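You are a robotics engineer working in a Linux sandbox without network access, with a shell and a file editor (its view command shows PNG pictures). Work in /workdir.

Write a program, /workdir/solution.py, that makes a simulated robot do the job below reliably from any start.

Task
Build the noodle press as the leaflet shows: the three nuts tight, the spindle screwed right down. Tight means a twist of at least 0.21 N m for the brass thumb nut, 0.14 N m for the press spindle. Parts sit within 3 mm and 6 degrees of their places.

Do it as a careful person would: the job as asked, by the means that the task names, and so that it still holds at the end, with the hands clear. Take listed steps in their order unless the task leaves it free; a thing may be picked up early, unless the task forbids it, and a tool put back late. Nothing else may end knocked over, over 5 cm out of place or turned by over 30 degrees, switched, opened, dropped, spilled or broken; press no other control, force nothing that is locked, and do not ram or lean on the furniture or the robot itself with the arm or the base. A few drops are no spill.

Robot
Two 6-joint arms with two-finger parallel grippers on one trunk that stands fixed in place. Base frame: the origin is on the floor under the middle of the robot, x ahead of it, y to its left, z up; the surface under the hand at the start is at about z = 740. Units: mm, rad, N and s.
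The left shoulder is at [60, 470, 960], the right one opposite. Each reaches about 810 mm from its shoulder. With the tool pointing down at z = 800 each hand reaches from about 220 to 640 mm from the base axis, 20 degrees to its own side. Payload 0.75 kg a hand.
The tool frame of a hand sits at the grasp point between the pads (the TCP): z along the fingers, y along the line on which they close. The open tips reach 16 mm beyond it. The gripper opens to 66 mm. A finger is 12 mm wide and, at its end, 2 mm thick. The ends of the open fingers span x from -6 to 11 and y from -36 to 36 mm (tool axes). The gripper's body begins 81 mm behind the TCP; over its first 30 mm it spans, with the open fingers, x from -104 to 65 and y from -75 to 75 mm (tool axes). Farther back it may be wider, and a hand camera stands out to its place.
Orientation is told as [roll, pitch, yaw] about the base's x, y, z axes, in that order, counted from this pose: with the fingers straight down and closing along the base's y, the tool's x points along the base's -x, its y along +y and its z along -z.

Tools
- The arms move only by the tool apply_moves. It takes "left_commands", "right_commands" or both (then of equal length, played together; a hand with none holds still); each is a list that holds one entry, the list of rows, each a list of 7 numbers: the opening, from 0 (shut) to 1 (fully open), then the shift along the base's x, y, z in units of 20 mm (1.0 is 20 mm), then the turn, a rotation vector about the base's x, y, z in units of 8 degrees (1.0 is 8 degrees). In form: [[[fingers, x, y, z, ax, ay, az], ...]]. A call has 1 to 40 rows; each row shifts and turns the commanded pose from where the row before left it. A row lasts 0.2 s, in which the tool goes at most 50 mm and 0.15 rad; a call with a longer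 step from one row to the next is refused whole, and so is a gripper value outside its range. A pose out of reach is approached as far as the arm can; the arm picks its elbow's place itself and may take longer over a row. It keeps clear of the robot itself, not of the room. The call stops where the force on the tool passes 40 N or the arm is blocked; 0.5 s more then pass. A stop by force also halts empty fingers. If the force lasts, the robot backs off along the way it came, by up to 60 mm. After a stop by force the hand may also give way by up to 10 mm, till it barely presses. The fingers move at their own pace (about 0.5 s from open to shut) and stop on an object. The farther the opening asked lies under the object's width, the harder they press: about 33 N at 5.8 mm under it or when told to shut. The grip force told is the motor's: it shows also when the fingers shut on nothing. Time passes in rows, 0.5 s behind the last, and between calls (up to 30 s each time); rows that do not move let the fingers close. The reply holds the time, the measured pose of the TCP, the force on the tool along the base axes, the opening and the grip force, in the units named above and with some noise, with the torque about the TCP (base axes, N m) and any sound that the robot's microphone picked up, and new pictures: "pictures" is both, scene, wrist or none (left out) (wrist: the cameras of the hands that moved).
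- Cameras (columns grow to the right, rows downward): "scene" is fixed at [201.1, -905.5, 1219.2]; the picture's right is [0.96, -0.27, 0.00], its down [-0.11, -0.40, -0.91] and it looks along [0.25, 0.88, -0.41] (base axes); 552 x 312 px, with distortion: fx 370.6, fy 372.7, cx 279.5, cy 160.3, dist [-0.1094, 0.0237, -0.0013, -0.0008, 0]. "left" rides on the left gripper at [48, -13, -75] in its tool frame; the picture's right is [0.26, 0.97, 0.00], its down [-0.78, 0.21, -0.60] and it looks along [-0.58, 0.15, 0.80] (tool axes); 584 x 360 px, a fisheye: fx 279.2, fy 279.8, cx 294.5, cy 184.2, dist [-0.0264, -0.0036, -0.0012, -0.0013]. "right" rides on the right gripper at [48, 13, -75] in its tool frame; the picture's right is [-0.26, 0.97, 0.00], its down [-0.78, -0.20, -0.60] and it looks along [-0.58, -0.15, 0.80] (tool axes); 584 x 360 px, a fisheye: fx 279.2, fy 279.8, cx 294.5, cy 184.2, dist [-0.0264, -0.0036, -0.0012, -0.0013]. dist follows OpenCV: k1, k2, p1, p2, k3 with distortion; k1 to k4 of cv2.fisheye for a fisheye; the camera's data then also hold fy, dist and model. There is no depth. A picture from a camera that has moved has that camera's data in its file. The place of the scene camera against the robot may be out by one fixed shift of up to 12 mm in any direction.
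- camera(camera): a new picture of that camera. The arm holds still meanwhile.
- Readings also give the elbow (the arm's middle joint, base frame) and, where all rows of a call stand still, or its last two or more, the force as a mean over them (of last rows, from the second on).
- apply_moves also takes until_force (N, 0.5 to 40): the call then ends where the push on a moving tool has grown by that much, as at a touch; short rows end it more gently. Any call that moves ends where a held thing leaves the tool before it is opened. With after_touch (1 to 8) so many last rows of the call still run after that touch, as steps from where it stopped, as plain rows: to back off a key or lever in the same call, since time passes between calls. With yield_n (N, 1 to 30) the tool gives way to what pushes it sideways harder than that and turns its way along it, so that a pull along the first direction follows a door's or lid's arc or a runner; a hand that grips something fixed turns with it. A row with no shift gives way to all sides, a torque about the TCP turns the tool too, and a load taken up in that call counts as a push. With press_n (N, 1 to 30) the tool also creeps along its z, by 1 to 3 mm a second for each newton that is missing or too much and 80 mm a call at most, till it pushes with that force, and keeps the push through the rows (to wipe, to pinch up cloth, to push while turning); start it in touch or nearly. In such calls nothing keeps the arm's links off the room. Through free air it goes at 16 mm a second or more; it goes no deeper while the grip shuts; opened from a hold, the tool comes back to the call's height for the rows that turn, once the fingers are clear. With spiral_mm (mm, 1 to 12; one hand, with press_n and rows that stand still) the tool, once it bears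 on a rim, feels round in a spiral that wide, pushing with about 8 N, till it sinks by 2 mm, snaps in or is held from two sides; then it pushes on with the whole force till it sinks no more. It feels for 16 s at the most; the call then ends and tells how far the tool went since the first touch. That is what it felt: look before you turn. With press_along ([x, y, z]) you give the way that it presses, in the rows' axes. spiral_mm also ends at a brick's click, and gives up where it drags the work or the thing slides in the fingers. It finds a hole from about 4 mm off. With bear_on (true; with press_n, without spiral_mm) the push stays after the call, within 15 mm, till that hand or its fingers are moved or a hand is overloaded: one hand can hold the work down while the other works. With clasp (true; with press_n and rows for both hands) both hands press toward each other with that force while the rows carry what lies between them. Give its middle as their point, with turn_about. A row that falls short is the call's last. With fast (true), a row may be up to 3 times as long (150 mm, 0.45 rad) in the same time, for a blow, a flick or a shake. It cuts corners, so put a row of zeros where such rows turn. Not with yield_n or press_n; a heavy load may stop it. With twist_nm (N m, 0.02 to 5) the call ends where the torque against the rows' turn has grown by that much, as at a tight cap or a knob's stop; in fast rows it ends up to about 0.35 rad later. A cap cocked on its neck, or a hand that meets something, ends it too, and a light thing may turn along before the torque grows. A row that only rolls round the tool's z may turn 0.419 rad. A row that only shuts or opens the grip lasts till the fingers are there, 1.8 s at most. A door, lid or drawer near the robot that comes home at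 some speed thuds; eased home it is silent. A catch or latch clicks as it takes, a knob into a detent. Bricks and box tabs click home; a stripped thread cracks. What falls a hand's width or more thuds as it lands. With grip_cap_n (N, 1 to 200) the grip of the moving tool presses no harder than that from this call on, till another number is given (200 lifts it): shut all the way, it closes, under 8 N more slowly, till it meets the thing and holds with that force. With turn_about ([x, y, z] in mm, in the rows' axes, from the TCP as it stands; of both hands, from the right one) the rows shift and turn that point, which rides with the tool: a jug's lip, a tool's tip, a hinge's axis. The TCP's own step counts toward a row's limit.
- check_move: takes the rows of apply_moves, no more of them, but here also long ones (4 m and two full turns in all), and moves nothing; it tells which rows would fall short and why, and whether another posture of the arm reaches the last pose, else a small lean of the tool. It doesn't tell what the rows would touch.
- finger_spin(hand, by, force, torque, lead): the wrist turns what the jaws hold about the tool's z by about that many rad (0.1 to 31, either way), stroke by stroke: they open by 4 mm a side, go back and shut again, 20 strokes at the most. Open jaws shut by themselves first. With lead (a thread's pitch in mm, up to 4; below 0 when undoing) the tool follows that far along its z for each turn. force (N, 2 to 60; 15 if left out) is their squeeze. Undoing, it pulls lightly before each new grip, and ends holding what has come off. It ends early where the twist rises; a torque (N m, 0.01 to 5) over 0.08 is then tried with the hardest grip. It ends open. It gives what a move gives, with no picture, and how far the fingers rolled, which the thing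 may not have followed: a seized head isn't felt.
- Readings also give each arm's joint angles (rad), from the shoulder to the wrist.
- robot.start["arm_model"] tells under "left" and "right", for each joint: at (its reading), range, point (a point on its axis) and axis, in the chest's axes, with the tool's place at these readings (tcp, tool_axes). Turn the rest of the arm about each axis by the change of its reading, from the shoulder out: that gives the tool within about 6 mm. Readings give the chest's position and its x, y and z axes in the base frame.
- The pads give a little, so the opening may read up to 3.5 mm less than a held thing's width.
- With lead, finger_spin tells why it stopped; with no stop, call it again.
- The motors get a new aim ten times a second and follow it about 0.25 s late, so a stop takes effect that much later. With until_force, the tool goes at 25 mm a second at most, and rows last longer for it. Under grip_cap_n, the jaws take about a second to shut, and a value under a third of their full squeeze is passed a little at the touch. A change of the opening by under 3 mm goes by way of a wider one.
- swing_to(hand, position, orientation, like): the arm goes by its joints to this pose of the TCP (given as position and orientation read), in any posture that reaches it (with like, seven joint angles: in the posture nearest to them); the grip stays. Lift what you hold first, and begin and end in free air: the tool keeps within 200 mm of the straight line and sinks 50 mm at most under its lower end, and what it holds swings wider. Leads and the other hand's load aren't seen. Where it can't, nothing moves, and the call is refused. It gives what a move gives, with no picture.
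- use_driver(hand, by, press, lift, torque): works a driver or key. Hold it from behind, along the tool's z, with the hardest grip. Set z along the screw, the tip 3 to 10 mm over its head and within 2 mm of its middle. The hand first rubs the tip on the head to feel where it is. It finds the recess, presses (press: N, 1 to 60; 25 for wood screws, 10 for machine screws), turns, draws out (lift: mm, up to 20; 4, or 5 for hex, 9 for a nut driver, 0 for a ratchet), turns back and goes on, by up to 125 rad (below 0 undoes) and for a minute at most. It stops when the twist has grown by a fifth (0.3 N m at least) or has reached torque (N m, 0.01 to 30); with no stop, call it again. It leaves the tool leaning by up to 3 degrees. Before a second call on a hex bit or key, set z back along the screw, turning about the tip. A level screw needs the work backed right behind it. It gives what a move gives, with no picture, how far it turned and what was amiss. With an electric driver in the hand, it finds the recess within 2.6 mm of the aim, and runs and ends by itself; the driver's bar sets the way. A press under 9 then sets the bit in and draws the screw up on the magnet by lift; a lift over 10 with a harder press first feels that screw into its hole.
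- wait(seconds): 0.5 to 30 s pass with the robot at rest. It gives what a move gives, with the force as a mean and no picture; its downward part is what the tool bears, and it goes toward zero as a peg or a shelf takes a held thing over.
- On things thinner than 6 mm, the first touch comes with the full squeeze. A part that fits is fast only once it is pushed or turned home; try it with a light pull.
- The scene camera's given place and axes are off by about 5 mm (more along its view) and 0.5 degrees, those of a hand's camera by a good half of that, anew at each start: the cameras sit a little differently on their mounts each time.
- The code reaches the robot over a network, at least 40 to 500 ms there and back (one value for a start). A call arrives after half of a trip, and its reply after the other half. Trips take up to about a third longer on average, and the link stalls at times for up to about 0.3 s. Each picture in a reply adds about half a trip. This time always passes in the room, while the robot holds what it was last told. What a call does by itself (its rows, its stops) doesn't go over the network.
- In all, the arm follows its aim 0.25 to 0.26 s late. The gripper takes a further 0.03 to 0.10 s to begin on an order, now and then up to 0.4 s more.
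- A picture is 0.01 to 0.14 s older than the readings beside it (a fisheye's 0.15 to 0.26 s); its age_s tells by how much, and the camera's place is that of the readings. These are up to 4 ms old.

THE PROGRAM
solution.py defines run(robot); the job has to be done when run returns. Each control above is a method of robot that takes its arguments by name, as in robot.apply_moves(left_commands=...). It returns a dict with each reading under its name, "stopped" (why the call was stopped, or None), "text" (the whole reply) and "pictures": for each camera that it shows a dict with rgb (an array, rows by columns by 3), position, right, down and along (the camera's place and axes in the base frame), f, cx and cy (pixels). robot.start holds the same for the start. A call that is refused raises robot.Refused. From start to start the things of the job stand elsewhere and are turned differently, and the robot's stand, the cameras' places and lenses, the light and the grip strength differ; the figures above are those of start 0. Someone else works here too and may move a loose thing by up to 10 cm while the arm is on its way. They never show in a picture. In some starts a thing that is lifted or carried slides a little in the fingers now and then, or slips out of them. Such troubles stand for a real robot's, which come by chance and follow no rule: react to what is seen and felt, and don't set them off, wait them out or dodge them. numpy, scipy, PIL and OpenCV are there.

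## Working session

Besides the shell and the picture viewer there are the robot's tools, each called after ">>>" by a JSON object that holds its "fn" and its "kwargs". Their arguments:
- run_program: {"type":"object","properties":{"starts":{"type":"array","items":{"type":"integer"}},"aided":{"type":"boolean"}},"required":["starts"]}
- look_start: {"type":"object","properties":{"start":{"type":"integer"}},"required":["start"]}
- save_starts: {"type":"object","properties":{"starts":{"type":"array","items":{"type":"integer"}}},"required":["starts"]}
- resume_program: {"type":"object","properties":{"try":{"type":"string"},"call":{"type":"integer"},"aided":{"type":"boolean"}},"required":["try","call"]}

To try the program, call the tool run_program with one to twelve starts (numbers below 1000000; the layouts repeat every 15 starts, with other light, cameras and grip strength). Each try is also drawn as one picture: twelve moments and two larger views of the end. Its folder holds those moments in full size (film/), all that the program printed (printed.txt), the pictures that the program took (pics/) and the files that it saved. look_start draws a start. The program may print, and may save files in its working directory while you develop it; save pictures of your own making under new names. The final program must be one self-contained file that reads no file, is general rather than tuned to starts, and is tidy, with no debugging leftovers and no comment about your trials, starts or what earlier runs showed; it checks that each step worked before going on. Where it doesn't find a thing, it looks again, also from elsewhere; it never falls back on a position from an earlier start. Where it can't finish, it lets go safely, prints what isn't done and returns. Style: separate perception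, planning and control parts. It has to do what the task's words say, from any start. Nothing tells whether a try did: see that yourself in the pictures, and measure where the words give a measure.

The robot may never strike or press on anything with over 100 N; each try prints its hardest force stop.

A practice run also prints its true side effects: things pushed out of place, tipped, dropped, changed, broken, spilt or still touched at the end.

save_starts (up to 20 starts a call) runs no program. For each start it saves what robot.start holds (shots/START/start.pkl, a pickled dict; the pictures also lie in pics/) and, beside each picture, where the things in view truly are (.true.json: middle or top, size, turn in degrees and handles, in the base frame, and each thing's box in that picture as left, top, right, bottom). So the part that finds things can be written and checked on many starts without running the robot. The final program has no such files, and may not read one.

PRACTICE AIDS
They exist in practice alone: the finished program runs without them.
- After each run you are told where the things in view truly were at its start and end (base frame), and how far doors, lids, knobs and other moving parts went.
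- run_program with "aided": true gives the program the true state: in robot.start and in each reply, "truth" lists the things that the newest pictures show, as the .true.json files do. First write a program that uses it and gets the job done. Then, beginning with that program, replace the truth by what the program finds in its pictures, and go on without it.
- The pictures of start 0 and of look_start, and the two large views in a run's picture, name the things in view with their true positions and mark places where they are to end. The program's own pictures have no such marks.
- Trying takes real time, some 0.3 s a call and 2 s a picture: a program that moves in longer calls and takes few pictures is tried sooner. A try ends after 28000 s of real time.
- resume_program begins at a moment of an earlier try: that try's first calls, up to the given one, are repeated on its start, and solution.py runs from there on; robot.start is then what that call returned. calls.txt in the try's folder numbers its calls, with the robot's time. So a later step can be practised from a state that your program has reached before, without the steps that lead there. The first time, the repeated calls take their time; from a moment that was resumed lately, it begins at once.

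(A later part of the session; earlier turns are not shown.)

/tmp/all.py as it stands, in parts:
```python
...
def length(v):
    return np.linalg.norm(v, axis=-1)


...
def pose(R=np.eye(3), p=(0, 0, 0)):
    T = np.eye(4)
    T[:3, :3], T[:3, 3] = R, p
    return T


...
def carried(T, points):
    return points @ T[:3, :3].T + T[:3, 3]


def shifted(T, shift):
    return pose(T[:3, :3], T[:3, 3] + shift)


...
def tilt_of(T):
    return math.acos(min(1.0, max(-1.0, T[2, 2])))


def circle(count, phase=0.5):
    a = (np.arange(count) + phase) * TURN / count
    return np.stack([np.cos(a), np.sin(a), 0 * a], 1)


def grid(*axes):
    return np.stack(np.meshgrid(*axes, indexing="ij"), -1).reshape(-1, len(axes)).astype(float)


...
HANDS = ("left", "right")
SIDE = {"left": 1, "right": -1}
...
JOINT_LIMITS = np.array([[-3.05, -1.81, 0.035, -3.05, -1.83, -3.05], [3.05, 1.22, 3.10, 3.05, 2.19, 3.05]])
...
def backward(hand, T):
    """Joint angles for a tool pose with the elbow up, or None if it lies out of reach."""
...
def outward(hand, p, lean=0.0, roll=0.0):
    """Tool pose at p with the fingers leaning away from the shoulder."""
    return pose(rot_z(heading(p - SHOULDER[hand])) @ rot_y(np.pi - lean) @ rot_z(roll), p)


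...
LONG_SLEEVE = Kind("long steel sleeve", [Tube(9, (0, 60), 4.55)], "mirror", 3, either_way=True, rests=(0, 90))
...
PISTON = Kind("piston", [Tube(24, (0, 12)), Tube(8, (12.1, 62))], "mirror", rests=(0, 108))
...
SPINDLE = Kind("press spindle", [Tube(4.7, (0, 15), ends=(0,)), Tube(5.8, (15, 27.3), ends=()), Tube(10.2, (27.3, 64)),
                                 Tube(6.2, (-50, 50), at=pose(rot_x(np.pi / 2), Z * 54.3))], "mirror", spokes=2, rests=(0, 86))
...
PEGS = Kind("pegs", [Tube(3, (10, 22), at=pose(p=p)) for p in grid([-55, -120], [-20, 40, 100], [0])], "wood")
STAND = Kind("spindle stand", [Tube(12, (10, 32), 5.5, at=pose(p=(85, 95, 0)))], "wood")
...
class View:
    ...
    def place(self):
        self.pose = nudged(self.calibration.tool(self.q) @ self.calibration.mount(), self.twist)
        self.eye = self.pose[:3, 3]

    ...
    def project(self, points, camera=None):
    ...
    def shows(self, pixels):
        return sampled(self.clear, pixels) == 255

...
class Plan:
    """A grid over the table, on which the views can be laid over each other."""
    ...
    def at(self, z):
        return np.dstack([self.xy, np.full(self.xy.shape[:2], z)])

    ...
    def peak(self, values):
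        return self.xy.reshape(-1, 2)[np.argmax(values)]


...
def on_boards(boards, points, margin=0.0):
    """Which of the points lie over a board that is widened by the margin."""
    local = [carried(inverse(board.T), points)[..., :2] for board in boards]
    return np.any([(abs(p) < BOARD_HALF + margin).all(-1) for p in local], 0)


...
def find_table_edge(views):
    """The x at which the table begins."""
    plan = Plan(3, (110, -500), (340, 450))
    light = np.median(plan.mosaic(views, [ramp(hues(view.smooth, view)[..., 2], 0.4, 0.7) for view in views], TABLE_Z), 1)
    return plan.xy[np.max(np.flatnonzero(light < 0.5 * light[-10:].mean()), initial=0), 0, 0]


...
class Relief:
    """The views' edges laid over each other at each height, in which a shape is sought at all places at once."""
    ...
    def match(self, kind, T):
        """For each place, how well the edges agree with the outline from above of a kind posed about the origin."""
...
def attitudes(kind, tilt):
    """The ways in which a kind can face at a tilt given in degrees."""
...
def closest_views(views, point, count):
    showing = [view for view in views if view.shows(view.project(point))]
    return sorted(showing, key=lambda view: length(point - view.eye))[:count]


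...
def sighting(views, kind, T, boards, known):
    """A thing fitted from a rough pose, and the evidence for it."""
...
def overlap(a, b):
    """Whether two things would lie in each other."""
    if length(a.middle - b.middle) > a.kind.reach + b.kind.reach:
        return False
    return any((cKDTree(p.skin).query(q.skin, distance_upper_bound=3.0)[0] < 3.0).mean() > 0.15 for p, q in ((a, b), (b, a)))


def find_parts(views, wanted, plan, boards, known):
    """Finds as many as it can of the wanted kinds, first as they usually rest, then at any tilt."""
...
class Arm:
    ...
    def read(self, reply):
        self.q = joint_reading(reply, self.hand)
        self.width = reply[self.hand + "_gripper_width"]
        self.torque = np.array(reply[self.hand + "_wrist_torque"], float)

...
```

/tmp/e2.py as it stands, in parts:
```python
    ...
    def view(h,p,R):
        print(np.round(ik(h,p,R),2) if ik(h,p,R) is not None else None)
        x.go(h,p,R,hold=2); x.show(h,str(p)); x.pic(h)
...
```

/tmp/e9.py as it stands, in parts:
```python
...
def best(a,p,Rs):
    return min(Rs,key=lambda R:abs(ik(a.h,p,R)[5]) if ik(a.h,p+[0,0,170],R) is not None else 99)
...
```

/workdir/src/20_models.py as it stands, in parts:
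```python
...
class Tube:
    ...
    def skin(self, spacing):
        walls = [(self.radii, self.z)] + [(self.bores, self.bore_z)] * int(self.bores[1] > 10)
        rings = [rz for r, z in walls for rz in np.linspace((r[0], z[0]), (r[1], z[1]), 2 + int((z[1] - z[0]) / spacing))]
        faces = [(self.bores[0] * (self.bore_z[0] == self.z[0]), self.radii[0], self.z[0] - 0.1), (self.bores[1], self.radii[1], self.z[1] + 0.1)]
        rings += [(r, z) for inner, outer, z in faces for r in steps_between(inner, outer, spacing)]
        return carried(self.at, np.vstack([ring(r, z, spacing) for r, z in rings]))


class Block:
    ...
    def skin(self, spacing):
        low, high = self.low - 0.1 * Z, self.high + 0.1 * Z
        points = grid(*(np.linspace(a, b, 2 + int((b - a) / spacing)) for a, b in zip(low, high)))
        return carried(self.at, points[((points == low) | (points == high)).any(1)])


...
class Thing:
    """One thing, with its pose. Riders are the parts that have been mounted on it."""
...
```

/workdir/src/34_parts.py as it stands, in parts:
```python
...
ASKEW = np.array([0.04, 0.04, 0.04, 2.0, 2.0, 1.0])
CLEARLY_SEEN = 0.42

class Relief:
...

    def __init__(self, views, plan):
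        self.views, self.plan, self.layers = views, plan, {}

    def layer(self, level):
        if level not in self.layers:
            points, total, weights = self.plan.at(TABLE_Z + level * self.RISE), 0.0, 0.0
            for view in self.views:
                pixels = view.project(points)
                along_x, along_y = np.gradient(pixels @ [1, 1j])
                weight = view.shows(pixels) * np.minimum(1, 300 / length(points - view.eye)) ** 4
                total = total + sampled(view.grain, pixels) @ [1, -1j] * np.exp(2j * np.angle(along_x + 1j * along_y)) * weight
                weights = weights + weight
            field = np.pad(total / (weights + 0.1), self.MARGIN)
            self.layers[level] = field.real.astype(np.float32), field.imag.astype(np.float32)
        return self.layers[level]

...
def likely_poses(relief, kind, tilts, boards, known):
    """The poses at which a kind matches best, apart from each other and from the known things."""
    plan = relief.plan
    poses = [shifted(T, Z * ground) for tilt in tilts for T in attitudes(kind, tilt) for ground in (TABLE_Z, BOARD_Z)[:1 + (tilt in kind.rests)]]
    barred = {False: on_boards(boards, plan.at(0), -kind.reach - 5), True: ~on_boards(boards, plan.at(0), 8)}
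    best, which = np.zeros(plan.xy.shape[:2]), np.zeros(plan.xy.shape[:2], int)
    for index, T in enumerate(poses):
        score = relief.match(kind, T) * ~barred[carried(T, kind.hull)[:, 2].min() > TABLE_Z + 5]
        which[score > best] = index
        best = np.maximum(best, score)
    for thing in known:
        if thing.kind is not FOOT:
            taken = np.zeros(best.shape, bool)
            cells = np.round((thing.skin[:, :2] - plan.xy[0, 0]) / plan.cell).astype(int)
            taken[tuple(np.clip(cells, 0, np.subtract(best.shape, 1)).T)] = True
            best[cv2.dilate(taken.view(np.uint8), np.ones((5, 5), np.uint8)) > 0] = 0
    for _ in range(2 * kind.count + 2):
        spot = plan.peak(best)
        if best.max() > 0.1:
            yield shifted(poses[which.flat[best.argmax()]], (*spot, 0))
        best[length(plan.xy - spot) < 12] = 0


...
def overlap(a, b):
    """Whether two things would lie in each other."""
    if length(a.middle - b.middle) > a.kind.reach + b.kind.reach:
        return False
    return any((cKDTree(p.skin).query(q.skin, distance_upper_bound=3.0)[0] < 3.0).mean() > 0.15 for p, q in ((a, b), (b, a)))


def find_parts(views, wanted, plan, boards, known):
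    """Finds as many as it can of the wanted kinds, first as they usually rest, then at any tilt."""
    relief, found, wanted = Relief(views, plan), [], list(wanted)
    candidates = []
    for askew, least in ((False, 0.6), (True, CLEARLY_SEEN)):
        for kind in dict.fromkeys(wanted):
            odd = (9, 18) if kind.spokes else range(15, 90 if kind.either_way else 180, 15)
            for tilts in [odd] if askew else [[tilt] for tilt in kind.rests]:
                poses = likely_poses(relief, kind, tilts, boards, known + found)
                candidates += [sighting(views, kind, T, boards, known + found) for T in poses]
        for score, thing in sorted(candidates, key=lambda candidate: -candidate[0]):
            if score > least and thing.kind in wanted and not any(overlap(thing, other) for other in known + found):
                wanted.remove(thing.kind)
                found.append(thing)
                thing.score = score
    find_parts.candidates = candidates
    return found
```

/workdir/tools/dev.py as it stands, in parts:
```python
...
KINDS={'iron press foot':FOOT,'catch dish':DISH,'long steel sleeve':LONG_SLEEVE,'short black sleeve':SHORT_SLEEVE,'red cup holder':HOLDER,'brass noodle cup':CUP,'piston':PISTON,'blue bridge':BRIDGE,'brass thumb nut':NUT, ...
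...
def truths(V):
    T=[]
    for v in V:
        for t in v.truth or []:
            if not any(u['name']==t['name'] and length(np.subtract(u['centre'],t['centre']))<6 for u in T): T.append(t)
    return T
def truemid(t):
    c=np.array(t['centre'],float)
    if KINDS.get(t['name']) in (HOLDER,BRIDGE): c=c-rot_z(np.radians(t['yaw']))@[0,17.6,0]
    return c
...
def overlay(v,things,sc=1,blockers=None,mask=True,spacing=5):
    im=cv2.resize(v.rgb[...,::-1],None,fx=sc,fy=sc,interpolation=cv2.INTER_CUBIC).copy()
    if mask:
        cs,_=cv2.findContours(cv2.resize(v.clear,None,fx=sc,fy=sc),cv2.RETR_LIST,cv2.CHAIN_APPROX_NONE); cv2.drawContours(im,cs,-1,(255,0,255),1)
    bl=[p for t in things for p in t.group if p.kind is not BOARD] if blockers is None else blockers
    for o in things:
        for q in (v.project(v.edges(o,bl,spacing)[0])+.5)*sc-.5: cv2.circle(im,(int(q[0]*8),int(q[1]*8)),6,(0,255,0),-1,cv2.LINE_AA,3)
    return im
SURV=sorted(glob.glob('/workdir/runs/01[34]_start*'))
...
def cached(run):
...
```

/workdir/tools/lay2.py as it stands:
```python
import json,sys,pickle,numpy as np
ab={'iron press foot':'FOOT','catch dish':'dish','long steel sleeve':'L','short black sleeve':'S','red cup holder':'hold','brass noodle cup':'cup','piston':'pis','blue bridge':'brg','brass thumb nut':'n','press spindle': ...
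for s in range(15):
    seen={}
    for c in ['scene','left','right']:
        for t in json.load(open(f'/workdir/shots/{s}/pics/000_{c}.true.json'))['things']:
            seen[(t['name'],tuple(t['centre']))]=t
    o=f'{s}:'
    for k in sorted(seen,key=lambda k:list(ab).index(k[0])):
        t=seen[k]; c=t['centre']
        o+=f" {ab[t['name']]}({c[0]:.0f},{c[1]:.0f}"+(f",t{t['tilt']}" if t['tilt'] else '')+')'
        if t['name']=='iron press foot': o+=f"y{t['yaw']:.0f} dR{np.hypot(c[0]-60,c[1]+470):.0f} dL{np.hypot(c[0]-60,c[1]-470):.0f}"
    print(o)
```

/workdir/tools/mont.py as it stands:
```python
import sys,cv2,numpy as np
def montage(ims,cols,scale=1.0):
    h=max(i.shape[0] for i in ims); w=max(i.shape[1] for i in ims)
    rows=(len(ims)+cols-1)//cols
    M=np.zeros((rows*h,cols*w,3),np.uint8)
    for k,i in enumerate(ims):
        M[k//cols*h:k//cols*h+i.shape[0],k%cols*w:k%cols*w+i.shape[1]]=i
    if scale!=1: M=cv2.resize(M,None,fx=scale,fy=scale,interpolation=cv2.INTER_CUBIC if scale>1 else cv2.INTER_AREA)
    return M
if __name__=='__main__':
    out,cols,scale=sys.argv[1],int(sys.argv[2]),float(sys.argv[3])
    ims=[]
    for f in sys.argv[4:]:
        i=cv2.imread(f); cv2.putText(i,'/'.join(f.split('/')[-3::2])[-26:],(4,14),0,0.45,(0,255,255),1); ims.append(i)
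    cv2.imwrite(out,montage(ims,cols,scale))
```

```bash
cd /workdir; export OPENBLAS_NUM_THREADS=1; cat > /tmp/t2.py <<'E'
exec(open('/workdir/tools/dev.py').read())
rows=[]
for n,k in ((0,PISTON),(0,LONG_SLEEVE),(10,PISTON),(12,SPINDLE),(3,SPINDLE)):
    V,C,foot,boards,l=cached(SURV[n]); T=truths(V)
    known=[foot,l,Thing(PEGS,boards[0].T),Thing(STAND,boards[1].T)]
    mid=(boards[0].middle+boards[1].middle)/2
    plan=Plan(2.5,(find_table_edge(V),mid[1]-560),(760,mid[1]+560))
    F=find_parts(V,[k]*k.count,plan,boards,known)
    t=max([t for t in T if KINDS.get(t['name']) is k],key=lambda t:t['tilt'])
    c=sorted([(-round(s,2),round(length(truemid(t)-th.middle),1),round(np.degrees(tilt_of(th.T))),i) for i,(s,th) in enumerate(find_parts.candidates) if length(truemid(t)-th.middle)<30])
    print(n,k.name,t['centre'],t['tilt'],c[:4])
    th=[find_parts.candidates[c[0][3]][1]] if c else []
    row=[]
    for v in closest_views(V,truemid(t),7):
        p=v.project(truemid(t)); im=overlay(v,th,2); row.append(cv2.getRectSubPix(im,(180,180),tuple(map(float,p*2))))
    rows.append(np.hstack((row+[row[0]*0]*7)[:7]))
cv2.imwrite('view/a.png',np.vstack(rows))
E
python /tmp/t2.py
```

```text
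0 piston [317.0, 431.0, 776.0] 14 []
0 long steel sleeve [665.0, 203.0, 749.0] 90 []
10 piston [327.0, 440.0, 771.0] 0 [(np.float64(-0.42), np.float64(5.1), 0, 0), (np.float64(-0.33), np.float64(2.9), 15, 11)]
12 press spindle [517.0, -277.0, 782.0] 0 []
3 press spindle [540.0, -172.0, 782.0] 0 []
```

View /workdir/view/a.png

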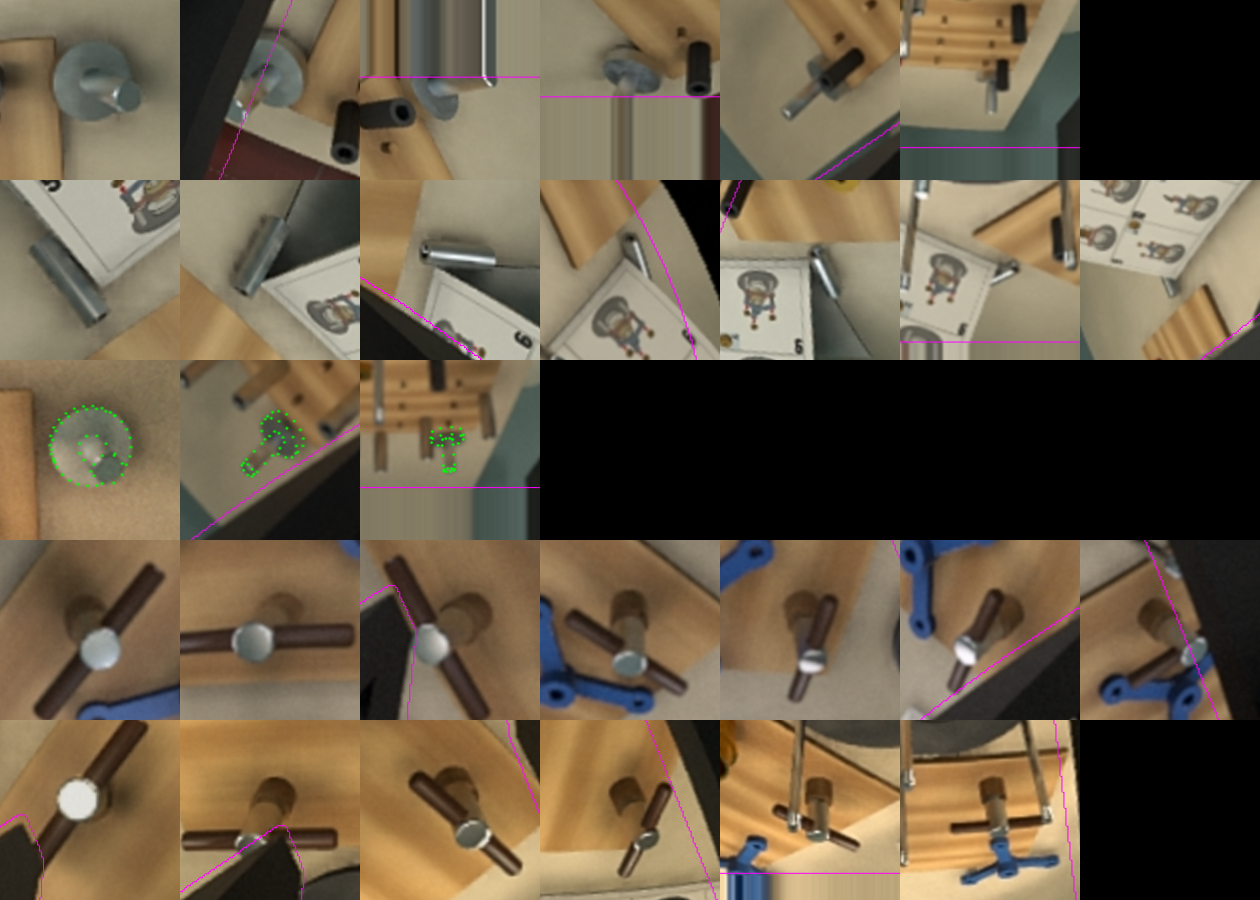

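```bash
cd /workdir; export OPENBLAS_NUM_THREADS=1; python - <<'E'
s=open('src/34_parts.py').read()
s=s.replace('''        if thing.kind is not FOOT:
            taken = np.zeros(best.shape, bool)
            cells = np.round((thing.skin[:, :2] - plan.xy[0, 0]) / plan.cell).astype(int)
            taken[tuple(np.clip(cells, 0, np.subtract(best.shape, 1)).T)] = True
            best[cv2.dilate(taken.view(np.uint8), np.ones((5, 5), np.uint8)) > 0] = 0
''','''        for piece in thing.kind.pieces if thing.kind in (*PARTS, LEAFLET) else ():
            cells = (carried(thing.T, piece)[:, :2] - plan.xy[0, 0]) / plan.cell
            cv2.fillConvexPoly(best, cv2.convexHull(cells[:, ::-1].round().astype(np.int32)), 0)
''').replace("CLEARLY_SEEN = 0.42","CLEARLY_SEEN = 0.36")
s=s.replace("    if length(a.middle - b.middle) > a.kind.reach + b.kind.reach:","    if length(a.middle - b.middle) > a.kind.reach + b.kind.reach or b.kind.colour == \"wood\":")
open('src/34_parts.py','w').write(s)
E
(timeout 500 python /tmp/t.py 0 2 > /tmp/o0 2>&1 &  timeout 500 python /tmp/t.py 1 2 > /tmp/o1 2>&1; wait); cat /tmp/o0 /tmp/o1
```

```text
30 22  dis 81 L 63 59 MISS hol 73 cup 56 pis MISS S 72 65 58 bri 78 nut 72 69 65 spi 54 | false [(24, 'pis'), (17, 'pis')]
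32 21  dis 75 L 71 68 55 hol 73 cup 69 pis 51 S 74 69 67 bri 74 nut 71 69 59 spi 60 | false [(20, 'L'), (17, 'pis')]
34 25  dis 57 L 63 44 43 hol 70 cup 68 pis 65 S 70 70 68 bri 68 nut 68 67 57 spi 46 | false [(26, 'dis'), (19, 'dis')]
36 25  dis 76 L 62 60 52 hol 72 cup 69 pis 60 S 73 72 68 bri 68 nut 71 69 67 spi 57 | false [(17, 'pis'), (16, 'pis')]
38 24  dis 76 L 68 67 56 hol 71 cup 69 pis 44 S 73 50 49!(e2 t84:90) bri 74 nut 71 68 68 spi 63 | false [(24, 'pis'), (13, 'pis')]
40 22  dis 79 L 61 60 58 hol 72 cup 65 pis 41 S 77 69 61 bri 72 nut 69 64 61 spi 53 | false [(22, 'pis'), (20, 'pis')]
42 21  dis 65 L 66 66 63 hol 70 cup 69 pis 65 S 71 69 65 bri 73 nut 62 62 59 spi 58 | false [(16, 'spi'), (14, 'S')]
44 18  dis 79 L 65 60 59 hol 72 cup 73 pis 68 S 75 72 70 bri 67 nut 69 66 61 spi 67 | false [(22, 'pis'), (15, 'pis')]
31 22  dis 83 L 67 60 58 hol 71 cup 71 pis 72 S 76 73 72 bri 72 nut 72 68 67 spi 56 | false [(21, 'L'), (18, 'pis')]
33 25  dis 74 L 55 51 42 hol 75 cup 71 pis 52 S 75 71 64 bri 74 nut 74 68 64 spi 52 | false [(23, 'pis'), (16, 'pis')]
35 27  dis 64 L 65 64 55 hol 71 cup 73 pis 64 S 77 69 61 bri 68 nut 68 67 63 spi 58 | false [(29, 'L'), (23, 'pis')]
37 25  dis 82 L 63 62 61 hol 75 cup 73 pis 47 S 76 64 60 bri 75 nut 63 62 59 spi 60 | false [(24, 'pis'), (13, 'pis')]
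39 19  dis 77 L 68 68 64 hol 74 cup 75 pis 62 S 74 72 61 bri 69 nut 71 70 68 spi 59 | false [(24, 'pis'), (19, 'pis')]
41 20  dis 72 L 69 63 58 hol 74 cup 72 pis 67 S 76 75 72 bri 69 nut 70 70 62 spi 58 | false [(23, 'bri'), (18, 'pis')]
43 30  dis 51 L 67 61 59 hol 75 cup 76 pis 72 S 74 74 71 bri 64 nut 73 72 70 spi 58 | false [(27, 'dis'), (26, 'dis')]
```

```bash
cd /workdir; export OPENBLAS_NUM_THREADS=1; cat > /tmp/t2.py <<'E'
exec(open('/workdir/tools/dev.py').read())
V,C,foot,boards,l=cached(SURV[0]); T=truths(V)
known=[foot,l,Thing(PEGS,boards[0].T),Thing(STAND,boards[1].T)]
mid=(boards[0].middle+boards[1].middle)/2
plan=Plan(2.5,(find_table_edge(V),mid[1]-560),(760,mid[1]+560))
R=Relief(V,plan)
print(carried(l.T,np.array([[0,210,0],[140,210,0.]])))
for k,tilt in ((PISTON,15),(PISTON,0),(LONG_SLEEVE,90)):
    t=max([t for t in T if KINDS.get(t['name']) is k],key=lambda t:t['tilt'])
    near=length(plan.xy-truemid(t)[:2])<25; out=[]
    for P in attitudes(k,tilt):
        P=shifted(P,Z*740); m=R.match(k,P); out.append((m[near].max(),plan.peak(m*near),m.max(),P))
    s,p,mx,P=max(out,key=lambda o:o[0]); print(k.name,t['centre'],s,p,max(o[2] for o in out),len(out))
    sc,th=sighting(V,k,shifted(P,(*p,0)),boards,known); print(sc,th.middle,np.degrees(tilt_of(th.T)),[overlap(th,o) for o in known])
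E
python /tmp/t2.py
```

```text
[[658.24 201.54 740.09]
 [797.83 212.23 740.09]]
piston [317.0, 431.0, 776.0] 0.3120626 [315.   440.56] 0.31515023 11
0.26070622007604455 [315.17 439.51 774.46] 14.718055410837923 [False, False, False, False]
piston [317.0, 431.0, 776.0] 0.2122871 [315.   445.56] 0.24623665 1
0.1951913637090428 [315.41 445.34 770.19] 6.770592101670068 [False, False, False, False]
long steel sleeve [665.0, 203.0, 749.0] 0.3318939 [667.5  215.56] 0.41267654 11
0.3925869909653252 [667.27 215.7  748.56] 89.41568528075763 [False, False, False, False]
```

```bash
cd /workdir; export OPENBLAS_NUM_THREADS=1; cat > /tmp/t2.py <<'E'
exec(open('/workdir/tools/dev.py').read())
import copy
V,C,foot,boards,l=cached(SURV[0])
base={h:[v for v in V if v.calibration.hand==h][0] for h in HANDS}
for h in HANDS: C[h].values[:9]=0; base[h].clear
S=[(520, 400, 980, 0.35, 2.7), (430, 300, 1000, 0.0, 1.4), (290, 390, 1000, -0.15, 0.0), (560, 210, 990, 0.45, -2.7),
          (400, 10, 990, 0.45, -2.7), (390, 130, 1000, 0.0, -1.4), (270, 170, 1000, -0.15, 0.0)]
P=Plan(15,(250,-600),(690,480)); pts=P.at(775)
def cover(s):
    out=0
    for h in HANDS:
        q=backward(h,outward(h,np.array([s[0],s[1]*SIDE[h],s[2]],float),s[3],s[4]*SIDE[h]))
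        if q is None or q[4]<.35 or q[2]<.6 or (q<JOINT_LIMITS[0]+.1).any() or (q>JOINT_LIMITS[1]-.1).any(): return None
        v=copy.copy(base[h]); v.q=q; v.twist=np.zeros(6); v.place()
        out=out+v.shows(v.project(pts))*np.minimum(1,330/length(pts-v.eye))**3
    return out
c=sum(cover(s) for s in S); ims=[c]
G=[(x,y,980,l,r) for x in (280,350,420,500) for y in (100,200,300,400,480,560) for l in (-.15,.1,.35) for r in (-2.7,-2,-1.4,0,1.4,2,2.7)]
G=[(s,cover(s)) for s in G]; G=[g for g in G if g[1] is not None]
for _ in range(3):
    s,a=min(G,key=lambda g:np.exp(-1.2*(c+g[1])).mean()); c=c+a; print(s,c.min(),np.percentile(c,[2,10,50])); ims.append(c)
cv2.imwrite('view/a.png',cv2.resize(np.vstack([(i*50).clip(0,255)[::-1,::-1] for i in ims]).astype(np.uint8),None,fx=6,fy=6,interpolation=0))
E
python /tmp/t2.py
```

```text
(420, 560, 980, -0.15, 2) 0.8233486827970903 [1.22 1.93 3.98]
(500, 560, 980, 0.1, 1.4) 1.0129136122026368 [1.83 2.4  4.28]
(500, 560, 980, -0.15, 2) 1.4099794337211762 [2.21 2.89 4.81]
```

View /workdir/view/a.png

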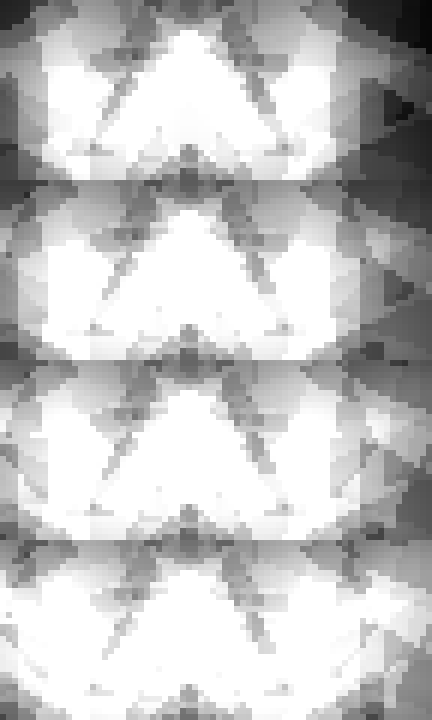

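```bash
cd /workdir; export OPENBLAS_NUM_THREADS=1; python - <<'E'
s=open('src/34_parts.py').read()
s=s.replace('''    def __init__(self, views, plan):
        self.views, self.plan, self.layers = views, plan, {}
''','''    def __init__(self, views, plan, boards):
        self.views, self.plan, self.layers = views, plan, {}
        self.board_rims = on_boards(boards, plan.at(0), 5) & ~on_boards(boards, plan.at(0), -4)
''')
s=s.replace('''            field = np.pad(total / (weights + 0.1), self.MARGIN)
''','''            field = np.pad(total / (weights + 0.1) * np.where(self.board_rims & (level < 5), 0.3, 1), self.MARGIN)
''').replace("Relief(views, plan), []","Relief(views, plan, boards), []").replace("range(2 * kind.count + 2)","range(2 * kind.count + 3)").replace("spot) < 12] = 0","spot) < 14] = 0")
open('src/34_parts.py','w').write(s)
E
(timeout 500 python /tmp/t.py 0 4 > /tmp/o0 2>&1 &  timeout 500 python /tmp/t.py 2 4 > /tmp/o1 2>&1; wait); cat /tmp/o0 /tmp/o1; cat dev/arm1.py | head -5; python tools/lay2.py | head -40
```

```text
30 32  dis 81 L 63 59 39 hol 73 cup 56 pis MISS S 72 65 58 bri 78 nut 72 69 65 spi 54 | false [(24, 'pis'), (20, 'pis')]
34 31  dis 57 L 63 44 43 hol 70 cup 68 pis 65 S 70 70 68 bri 68 nut 68 67 58 spi 46 | false [(30, 'dis'), (19, 'dis')]
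38 22  dis 76 L 68 67 56 hol 71 cup 69 pis 44 S 73 50 48 bri 74 nut 71 68 68 spi 63 | false [(30, 'dis'), (24, 'pis')]
42 21  dis 65 L 66 66 63 hol 70 cup 69 pis 65 S 71 69 65 bri 73 nut 62 62 59 spi 58 | false [(19, 'pis'), (16, 'spi')]
32 28  dis 75 L 71 68 55 hol 73 cup 69 pis 51 S 74 69 67 bri 74 nut 71 69 59 spi 60 | false [(20, 'L'), (17, 'pis')]
36 22  dis 76 L 62 60 52 hol 72 cup 69 pis 60 S 73 72 68 bri 68 nut 71 69 67 spi 57 | false [(17, 'pis'), (16, 'pis')]
40 23  dis 79 L 61 60 58 hol 72 cup 65 pis 41 S 77 69 59 bri 72 nut 69 64 61 spi 53 | false [(22, 'pis'), (20, 'pis')]
44 20  dis 79 L 65 60 59 hol 72 cup 73 pis 68 S 75 72 70 bri 67 nut 69 66 61 spi 67 | false [(22, 'pis'), (18, 'pis')]
def expm(v): return Rot.from_rotvec(v).as_matrix()
def logm(R): return Rot.from_matrix(R).as_rotvec()
A_=np.array
def jac(h,q):
    s=1 if h=='right' else -1
0: FOOT(475,5)y-89 dR631 dL623 dish(375,-298) L(434,130) L(478,160) L(665,204,t90) S(311,367) S(318,212) S(535,169) hold(542,387) cup(370,-415,t21) pis(317,432,t14) brg(540,-346) n(529,260) n(458,200) n(384,163) spi(462,-161)
1: FOOT(465,0)y-90 dR620 dL620 dish(339,-316) L(525,202) L(306,319) L(608,42) S(343,50) S(288,153) S(305,18) hold(528,399,t7) cup(383,-186) pis(364,174) brg(525,-382) n(479,190) n(464,255) n(423,162) spi(480,-169)
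2: FOOT(415,-50)y-90 dR550 dL630 dish(274,-429) L(288,184) L(388,200) L(274,356) S(470,375) S(343,114) S(391,322) hold(487,262) cup(255,-245) pis(382,389) brg(461,-364) n(562,145) n(482,128) n(416,152) spi(504,-213)
3: FOOT(475,-14)y-91 dR617 dL638 dish(362,-403) L(302,426) L(418,417) L(597,114) S(370,293) S(295,289) S(615,75) hold(539,269) cup(407,-175) pis(307,368) brg(606,-391) n(580,167) n(521,130) n(450,167) spi(540,-172)
4: FOOT(465,0)y-90 dR620 dL620 dish(386,-418,t17) L(409,277) L(473,452,t90) L(301,415) S(301,257) S(361,354) S(314,330) hold(554,322) cup(322,-216) pis(312,33) brg(559,-381) n(610,131,t19) n(518,209) n(439,134) spi(532,-152)
5: FOOT(457,-188)y-88 dR487 dL768 dish(384,-574) L(545,66) L(321,245,t90) L(327,-103) S(414,223) S(326,-169) S(608,74) hold(518,188) cup(359,-352) pis(408,-28) brg(530,-517) n(607,-125) n(527,6) n(457,62) spi(475,-392)
6: FOOT(438,-53)y-5 dR563 dL645 dish(299,-321) L(323,206) L(263,156) L(342,352) S(391,259) S(299,39) S(333,137) hold(487,262) cup(438,-293) pis(275,100) brg(518,-453) n(516,86) n(465,117) n(378,149) spi(523,-200)
7: FOOT(497,-57)y-87 dR601 dL685 dish(385,-351) L(358,116) L(351,64) L(351,219) S(442,111) S(420,52,t90) S(554,112) hold(580,291) cup(476,-226) pis(363,383,t14) brg(547,-387) n(639,98) n(595,148) n(454,179) spi(649,-222)
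8: FOOT(415,-50)y-90 dR550 dL630 dish(299,-400) L(285,141) L(369,414) L(412,238) S(341,115) S(415,380,t90) S(596,117,t52) hold(531,305) cup(294,-204) pis(288,383,t14) brg(467,-417) n(547,41) n(465,117) n(390,154) spi(470,-214)
9: FOOT(465,-100)y-90 dR549 dL699 dish(351,-391) L(304,133) L(419,357) L(430,263) S(531,337,t90) S(381,245) S(319,323) hold(537,212) cup(411,-252) pis(318,-43) brg(611,-460) n(509,28) n(418,128) n(387,57) spi(561,-272)
10: FOOT(465,0)y-90 dR620 dL620 dish(379,-385) L(426,404) L(367,355) L(297,290) S(467,422) S(303,0) S(368,181) hold(538,312) cup(308,-244) pis(327,440) brg(552,-392) n(611,205) n(482,131) n(451,204) spi(478,-147)
11: FOOT(465,-100)y-90 dR549 dL699 dish(396,-463) L(367,327) L(472,116) L(390,276) S(305,146) S(329,91) S(327,334) hold(525,291) cup(329,-299) pis(388,47) brg(597,-423) n(583,133) n(513,28) n(450,67) spi(563,-269)
12: FOOT(528,-91)y-95 dR602 dL731 dish(316,-452) L(436,198) L(314,-78) L(382,-86) S(353,-4,t90) S(366,124) S(316,289) hold(623,260) cup(345,-330) pis(301,139) brg(518,-385) n(590,96) n(521,132) n(450,67) spi(518,-276)
13: FOOT(484,-105)y-84 dR559 dL714 dish(417,-516,t15) L(385,347) L(333,18) L(308,282) S(398,249) S(290,-47) S(408,287) hold(536,246) cup(362,-274) pis(320,-161) brg(636,-432,t9) n(545,114) n(525,46) n(454,90) spi(560,-264)
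14: FOOT(493,-99)y89 dR570 dL715 dish(359,-420) L(628,170) L(358,-36) L(299,175) S(423,325) S(302,-23) S(490,55) hold(530,217) cup(338,-254) pis(320,38) brg(517,-452) n(599,115) n(486,111) n(443,72) spi(473,-280)
```

```bash
cd /workdir; export OPENBLAS_NUM_THREADS=1; cat > /tmp/t2.py <<'E'
exec(open('/workdir/tools/dev.py').read())
V,C,foot,boards,l=cached(SURV[1])
ims=[]
for v in V:
    if v.pose[0,2]<-.25:
        im=v.rgb[...,::-1].copy(); im=(255*(im/255.)**.5).astype(np.uint8)
        for z,c in ((740,(0,255,0)),(960,(0,0,255))):
            for p in grid([50,100,150,200],np.arange(-300,301,50),[z]):
                cv2.circle(im,v.project(p).astype(int).tolist(),2,c,-1)
        ims.append(im); print(v.eye,v.pose[:3,2])
s=cv2.resize(cv2.imread('start0/pics/000_scene.png'),(584,360)); ims=[s]+ims[:3]
cv2.imwrite('view/a.png',np.vstack([np.hstack(ims[:2]),np.hstack(ims[2:4])]))
E
python /tmp/t2.py; ls runs/013_start31 runs/013_start31/film
```

```text
[ 301.74  -46.07 1060.13] [-0.41  0.56 -0.72]
[ 310.84   59.13 1062.76] [-0.39 -0.54 -0.74]
runs/013_start31:
calls.txt
film
film.png
log.pk
pics
printed.txt
solution.py

runs/013_start31/film:
00_0s.png
01_7s.png
02_7s.png
03_12s.png
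04_12s.png
05_23s.png
06_23s.png
07_32s.png
08_32s.png
09_42s.png
10_42s.png
11_42s.pngTraceback (most recent call last):
  File "/tmp/t2.py", line 12, in <module>
    cv2.imwrite('view/a.png',np.vstack([np.hstack(ims[:2]),np.hstack(ims[2:4])]))
                             ~~~~~~~~~^^^^^^^^^^^^^^^^^^^^^^^^^^^^^^^^^^^^^^^^^^
    return _nx.concatenate(arrs, 0, dtype=dtype, casting=casting)
           ~~~~~~~~~~~~~~~^^^^^^^^^^^^^^^^^^^^^^^^^^^^^^^^^^^^^^^
ValueError: all the input array dimensions except for the concatenation axis must match exactly, but along dimension 1, the array at index 0 has size 1168 and the array at index 1 has size 584
```

View /workdir/view/a.png

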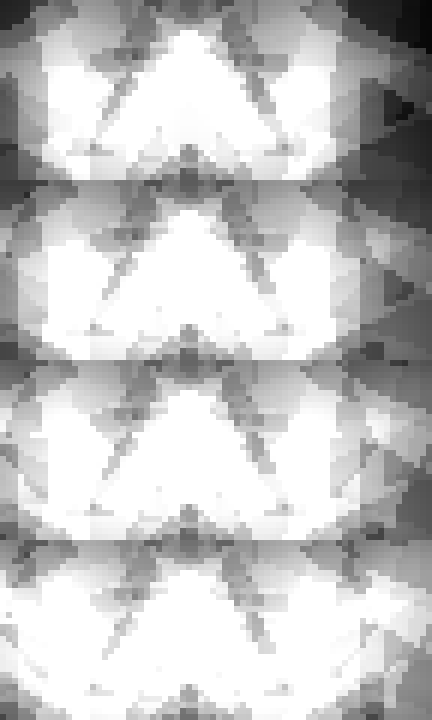

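```bash
cd /workdir; export OPENBLAS_NUM_THREADS=1; sed -i 's/ims=\[s\]+ims\[:3\]/ims=[s,cv2.resize(cv2.imread("runs\/013_start31\/film\/09_42s.png"),(584,360))]+ims[:2]/' /tmp/t2.py; python /tmp/t2.py
```

```text
[ 301.74  -46.07 1060.13] [-0.41  0.56 -0.72]
[ 310.84   59.13 1062.76] [-0.39 -0.54 -0.74]
```

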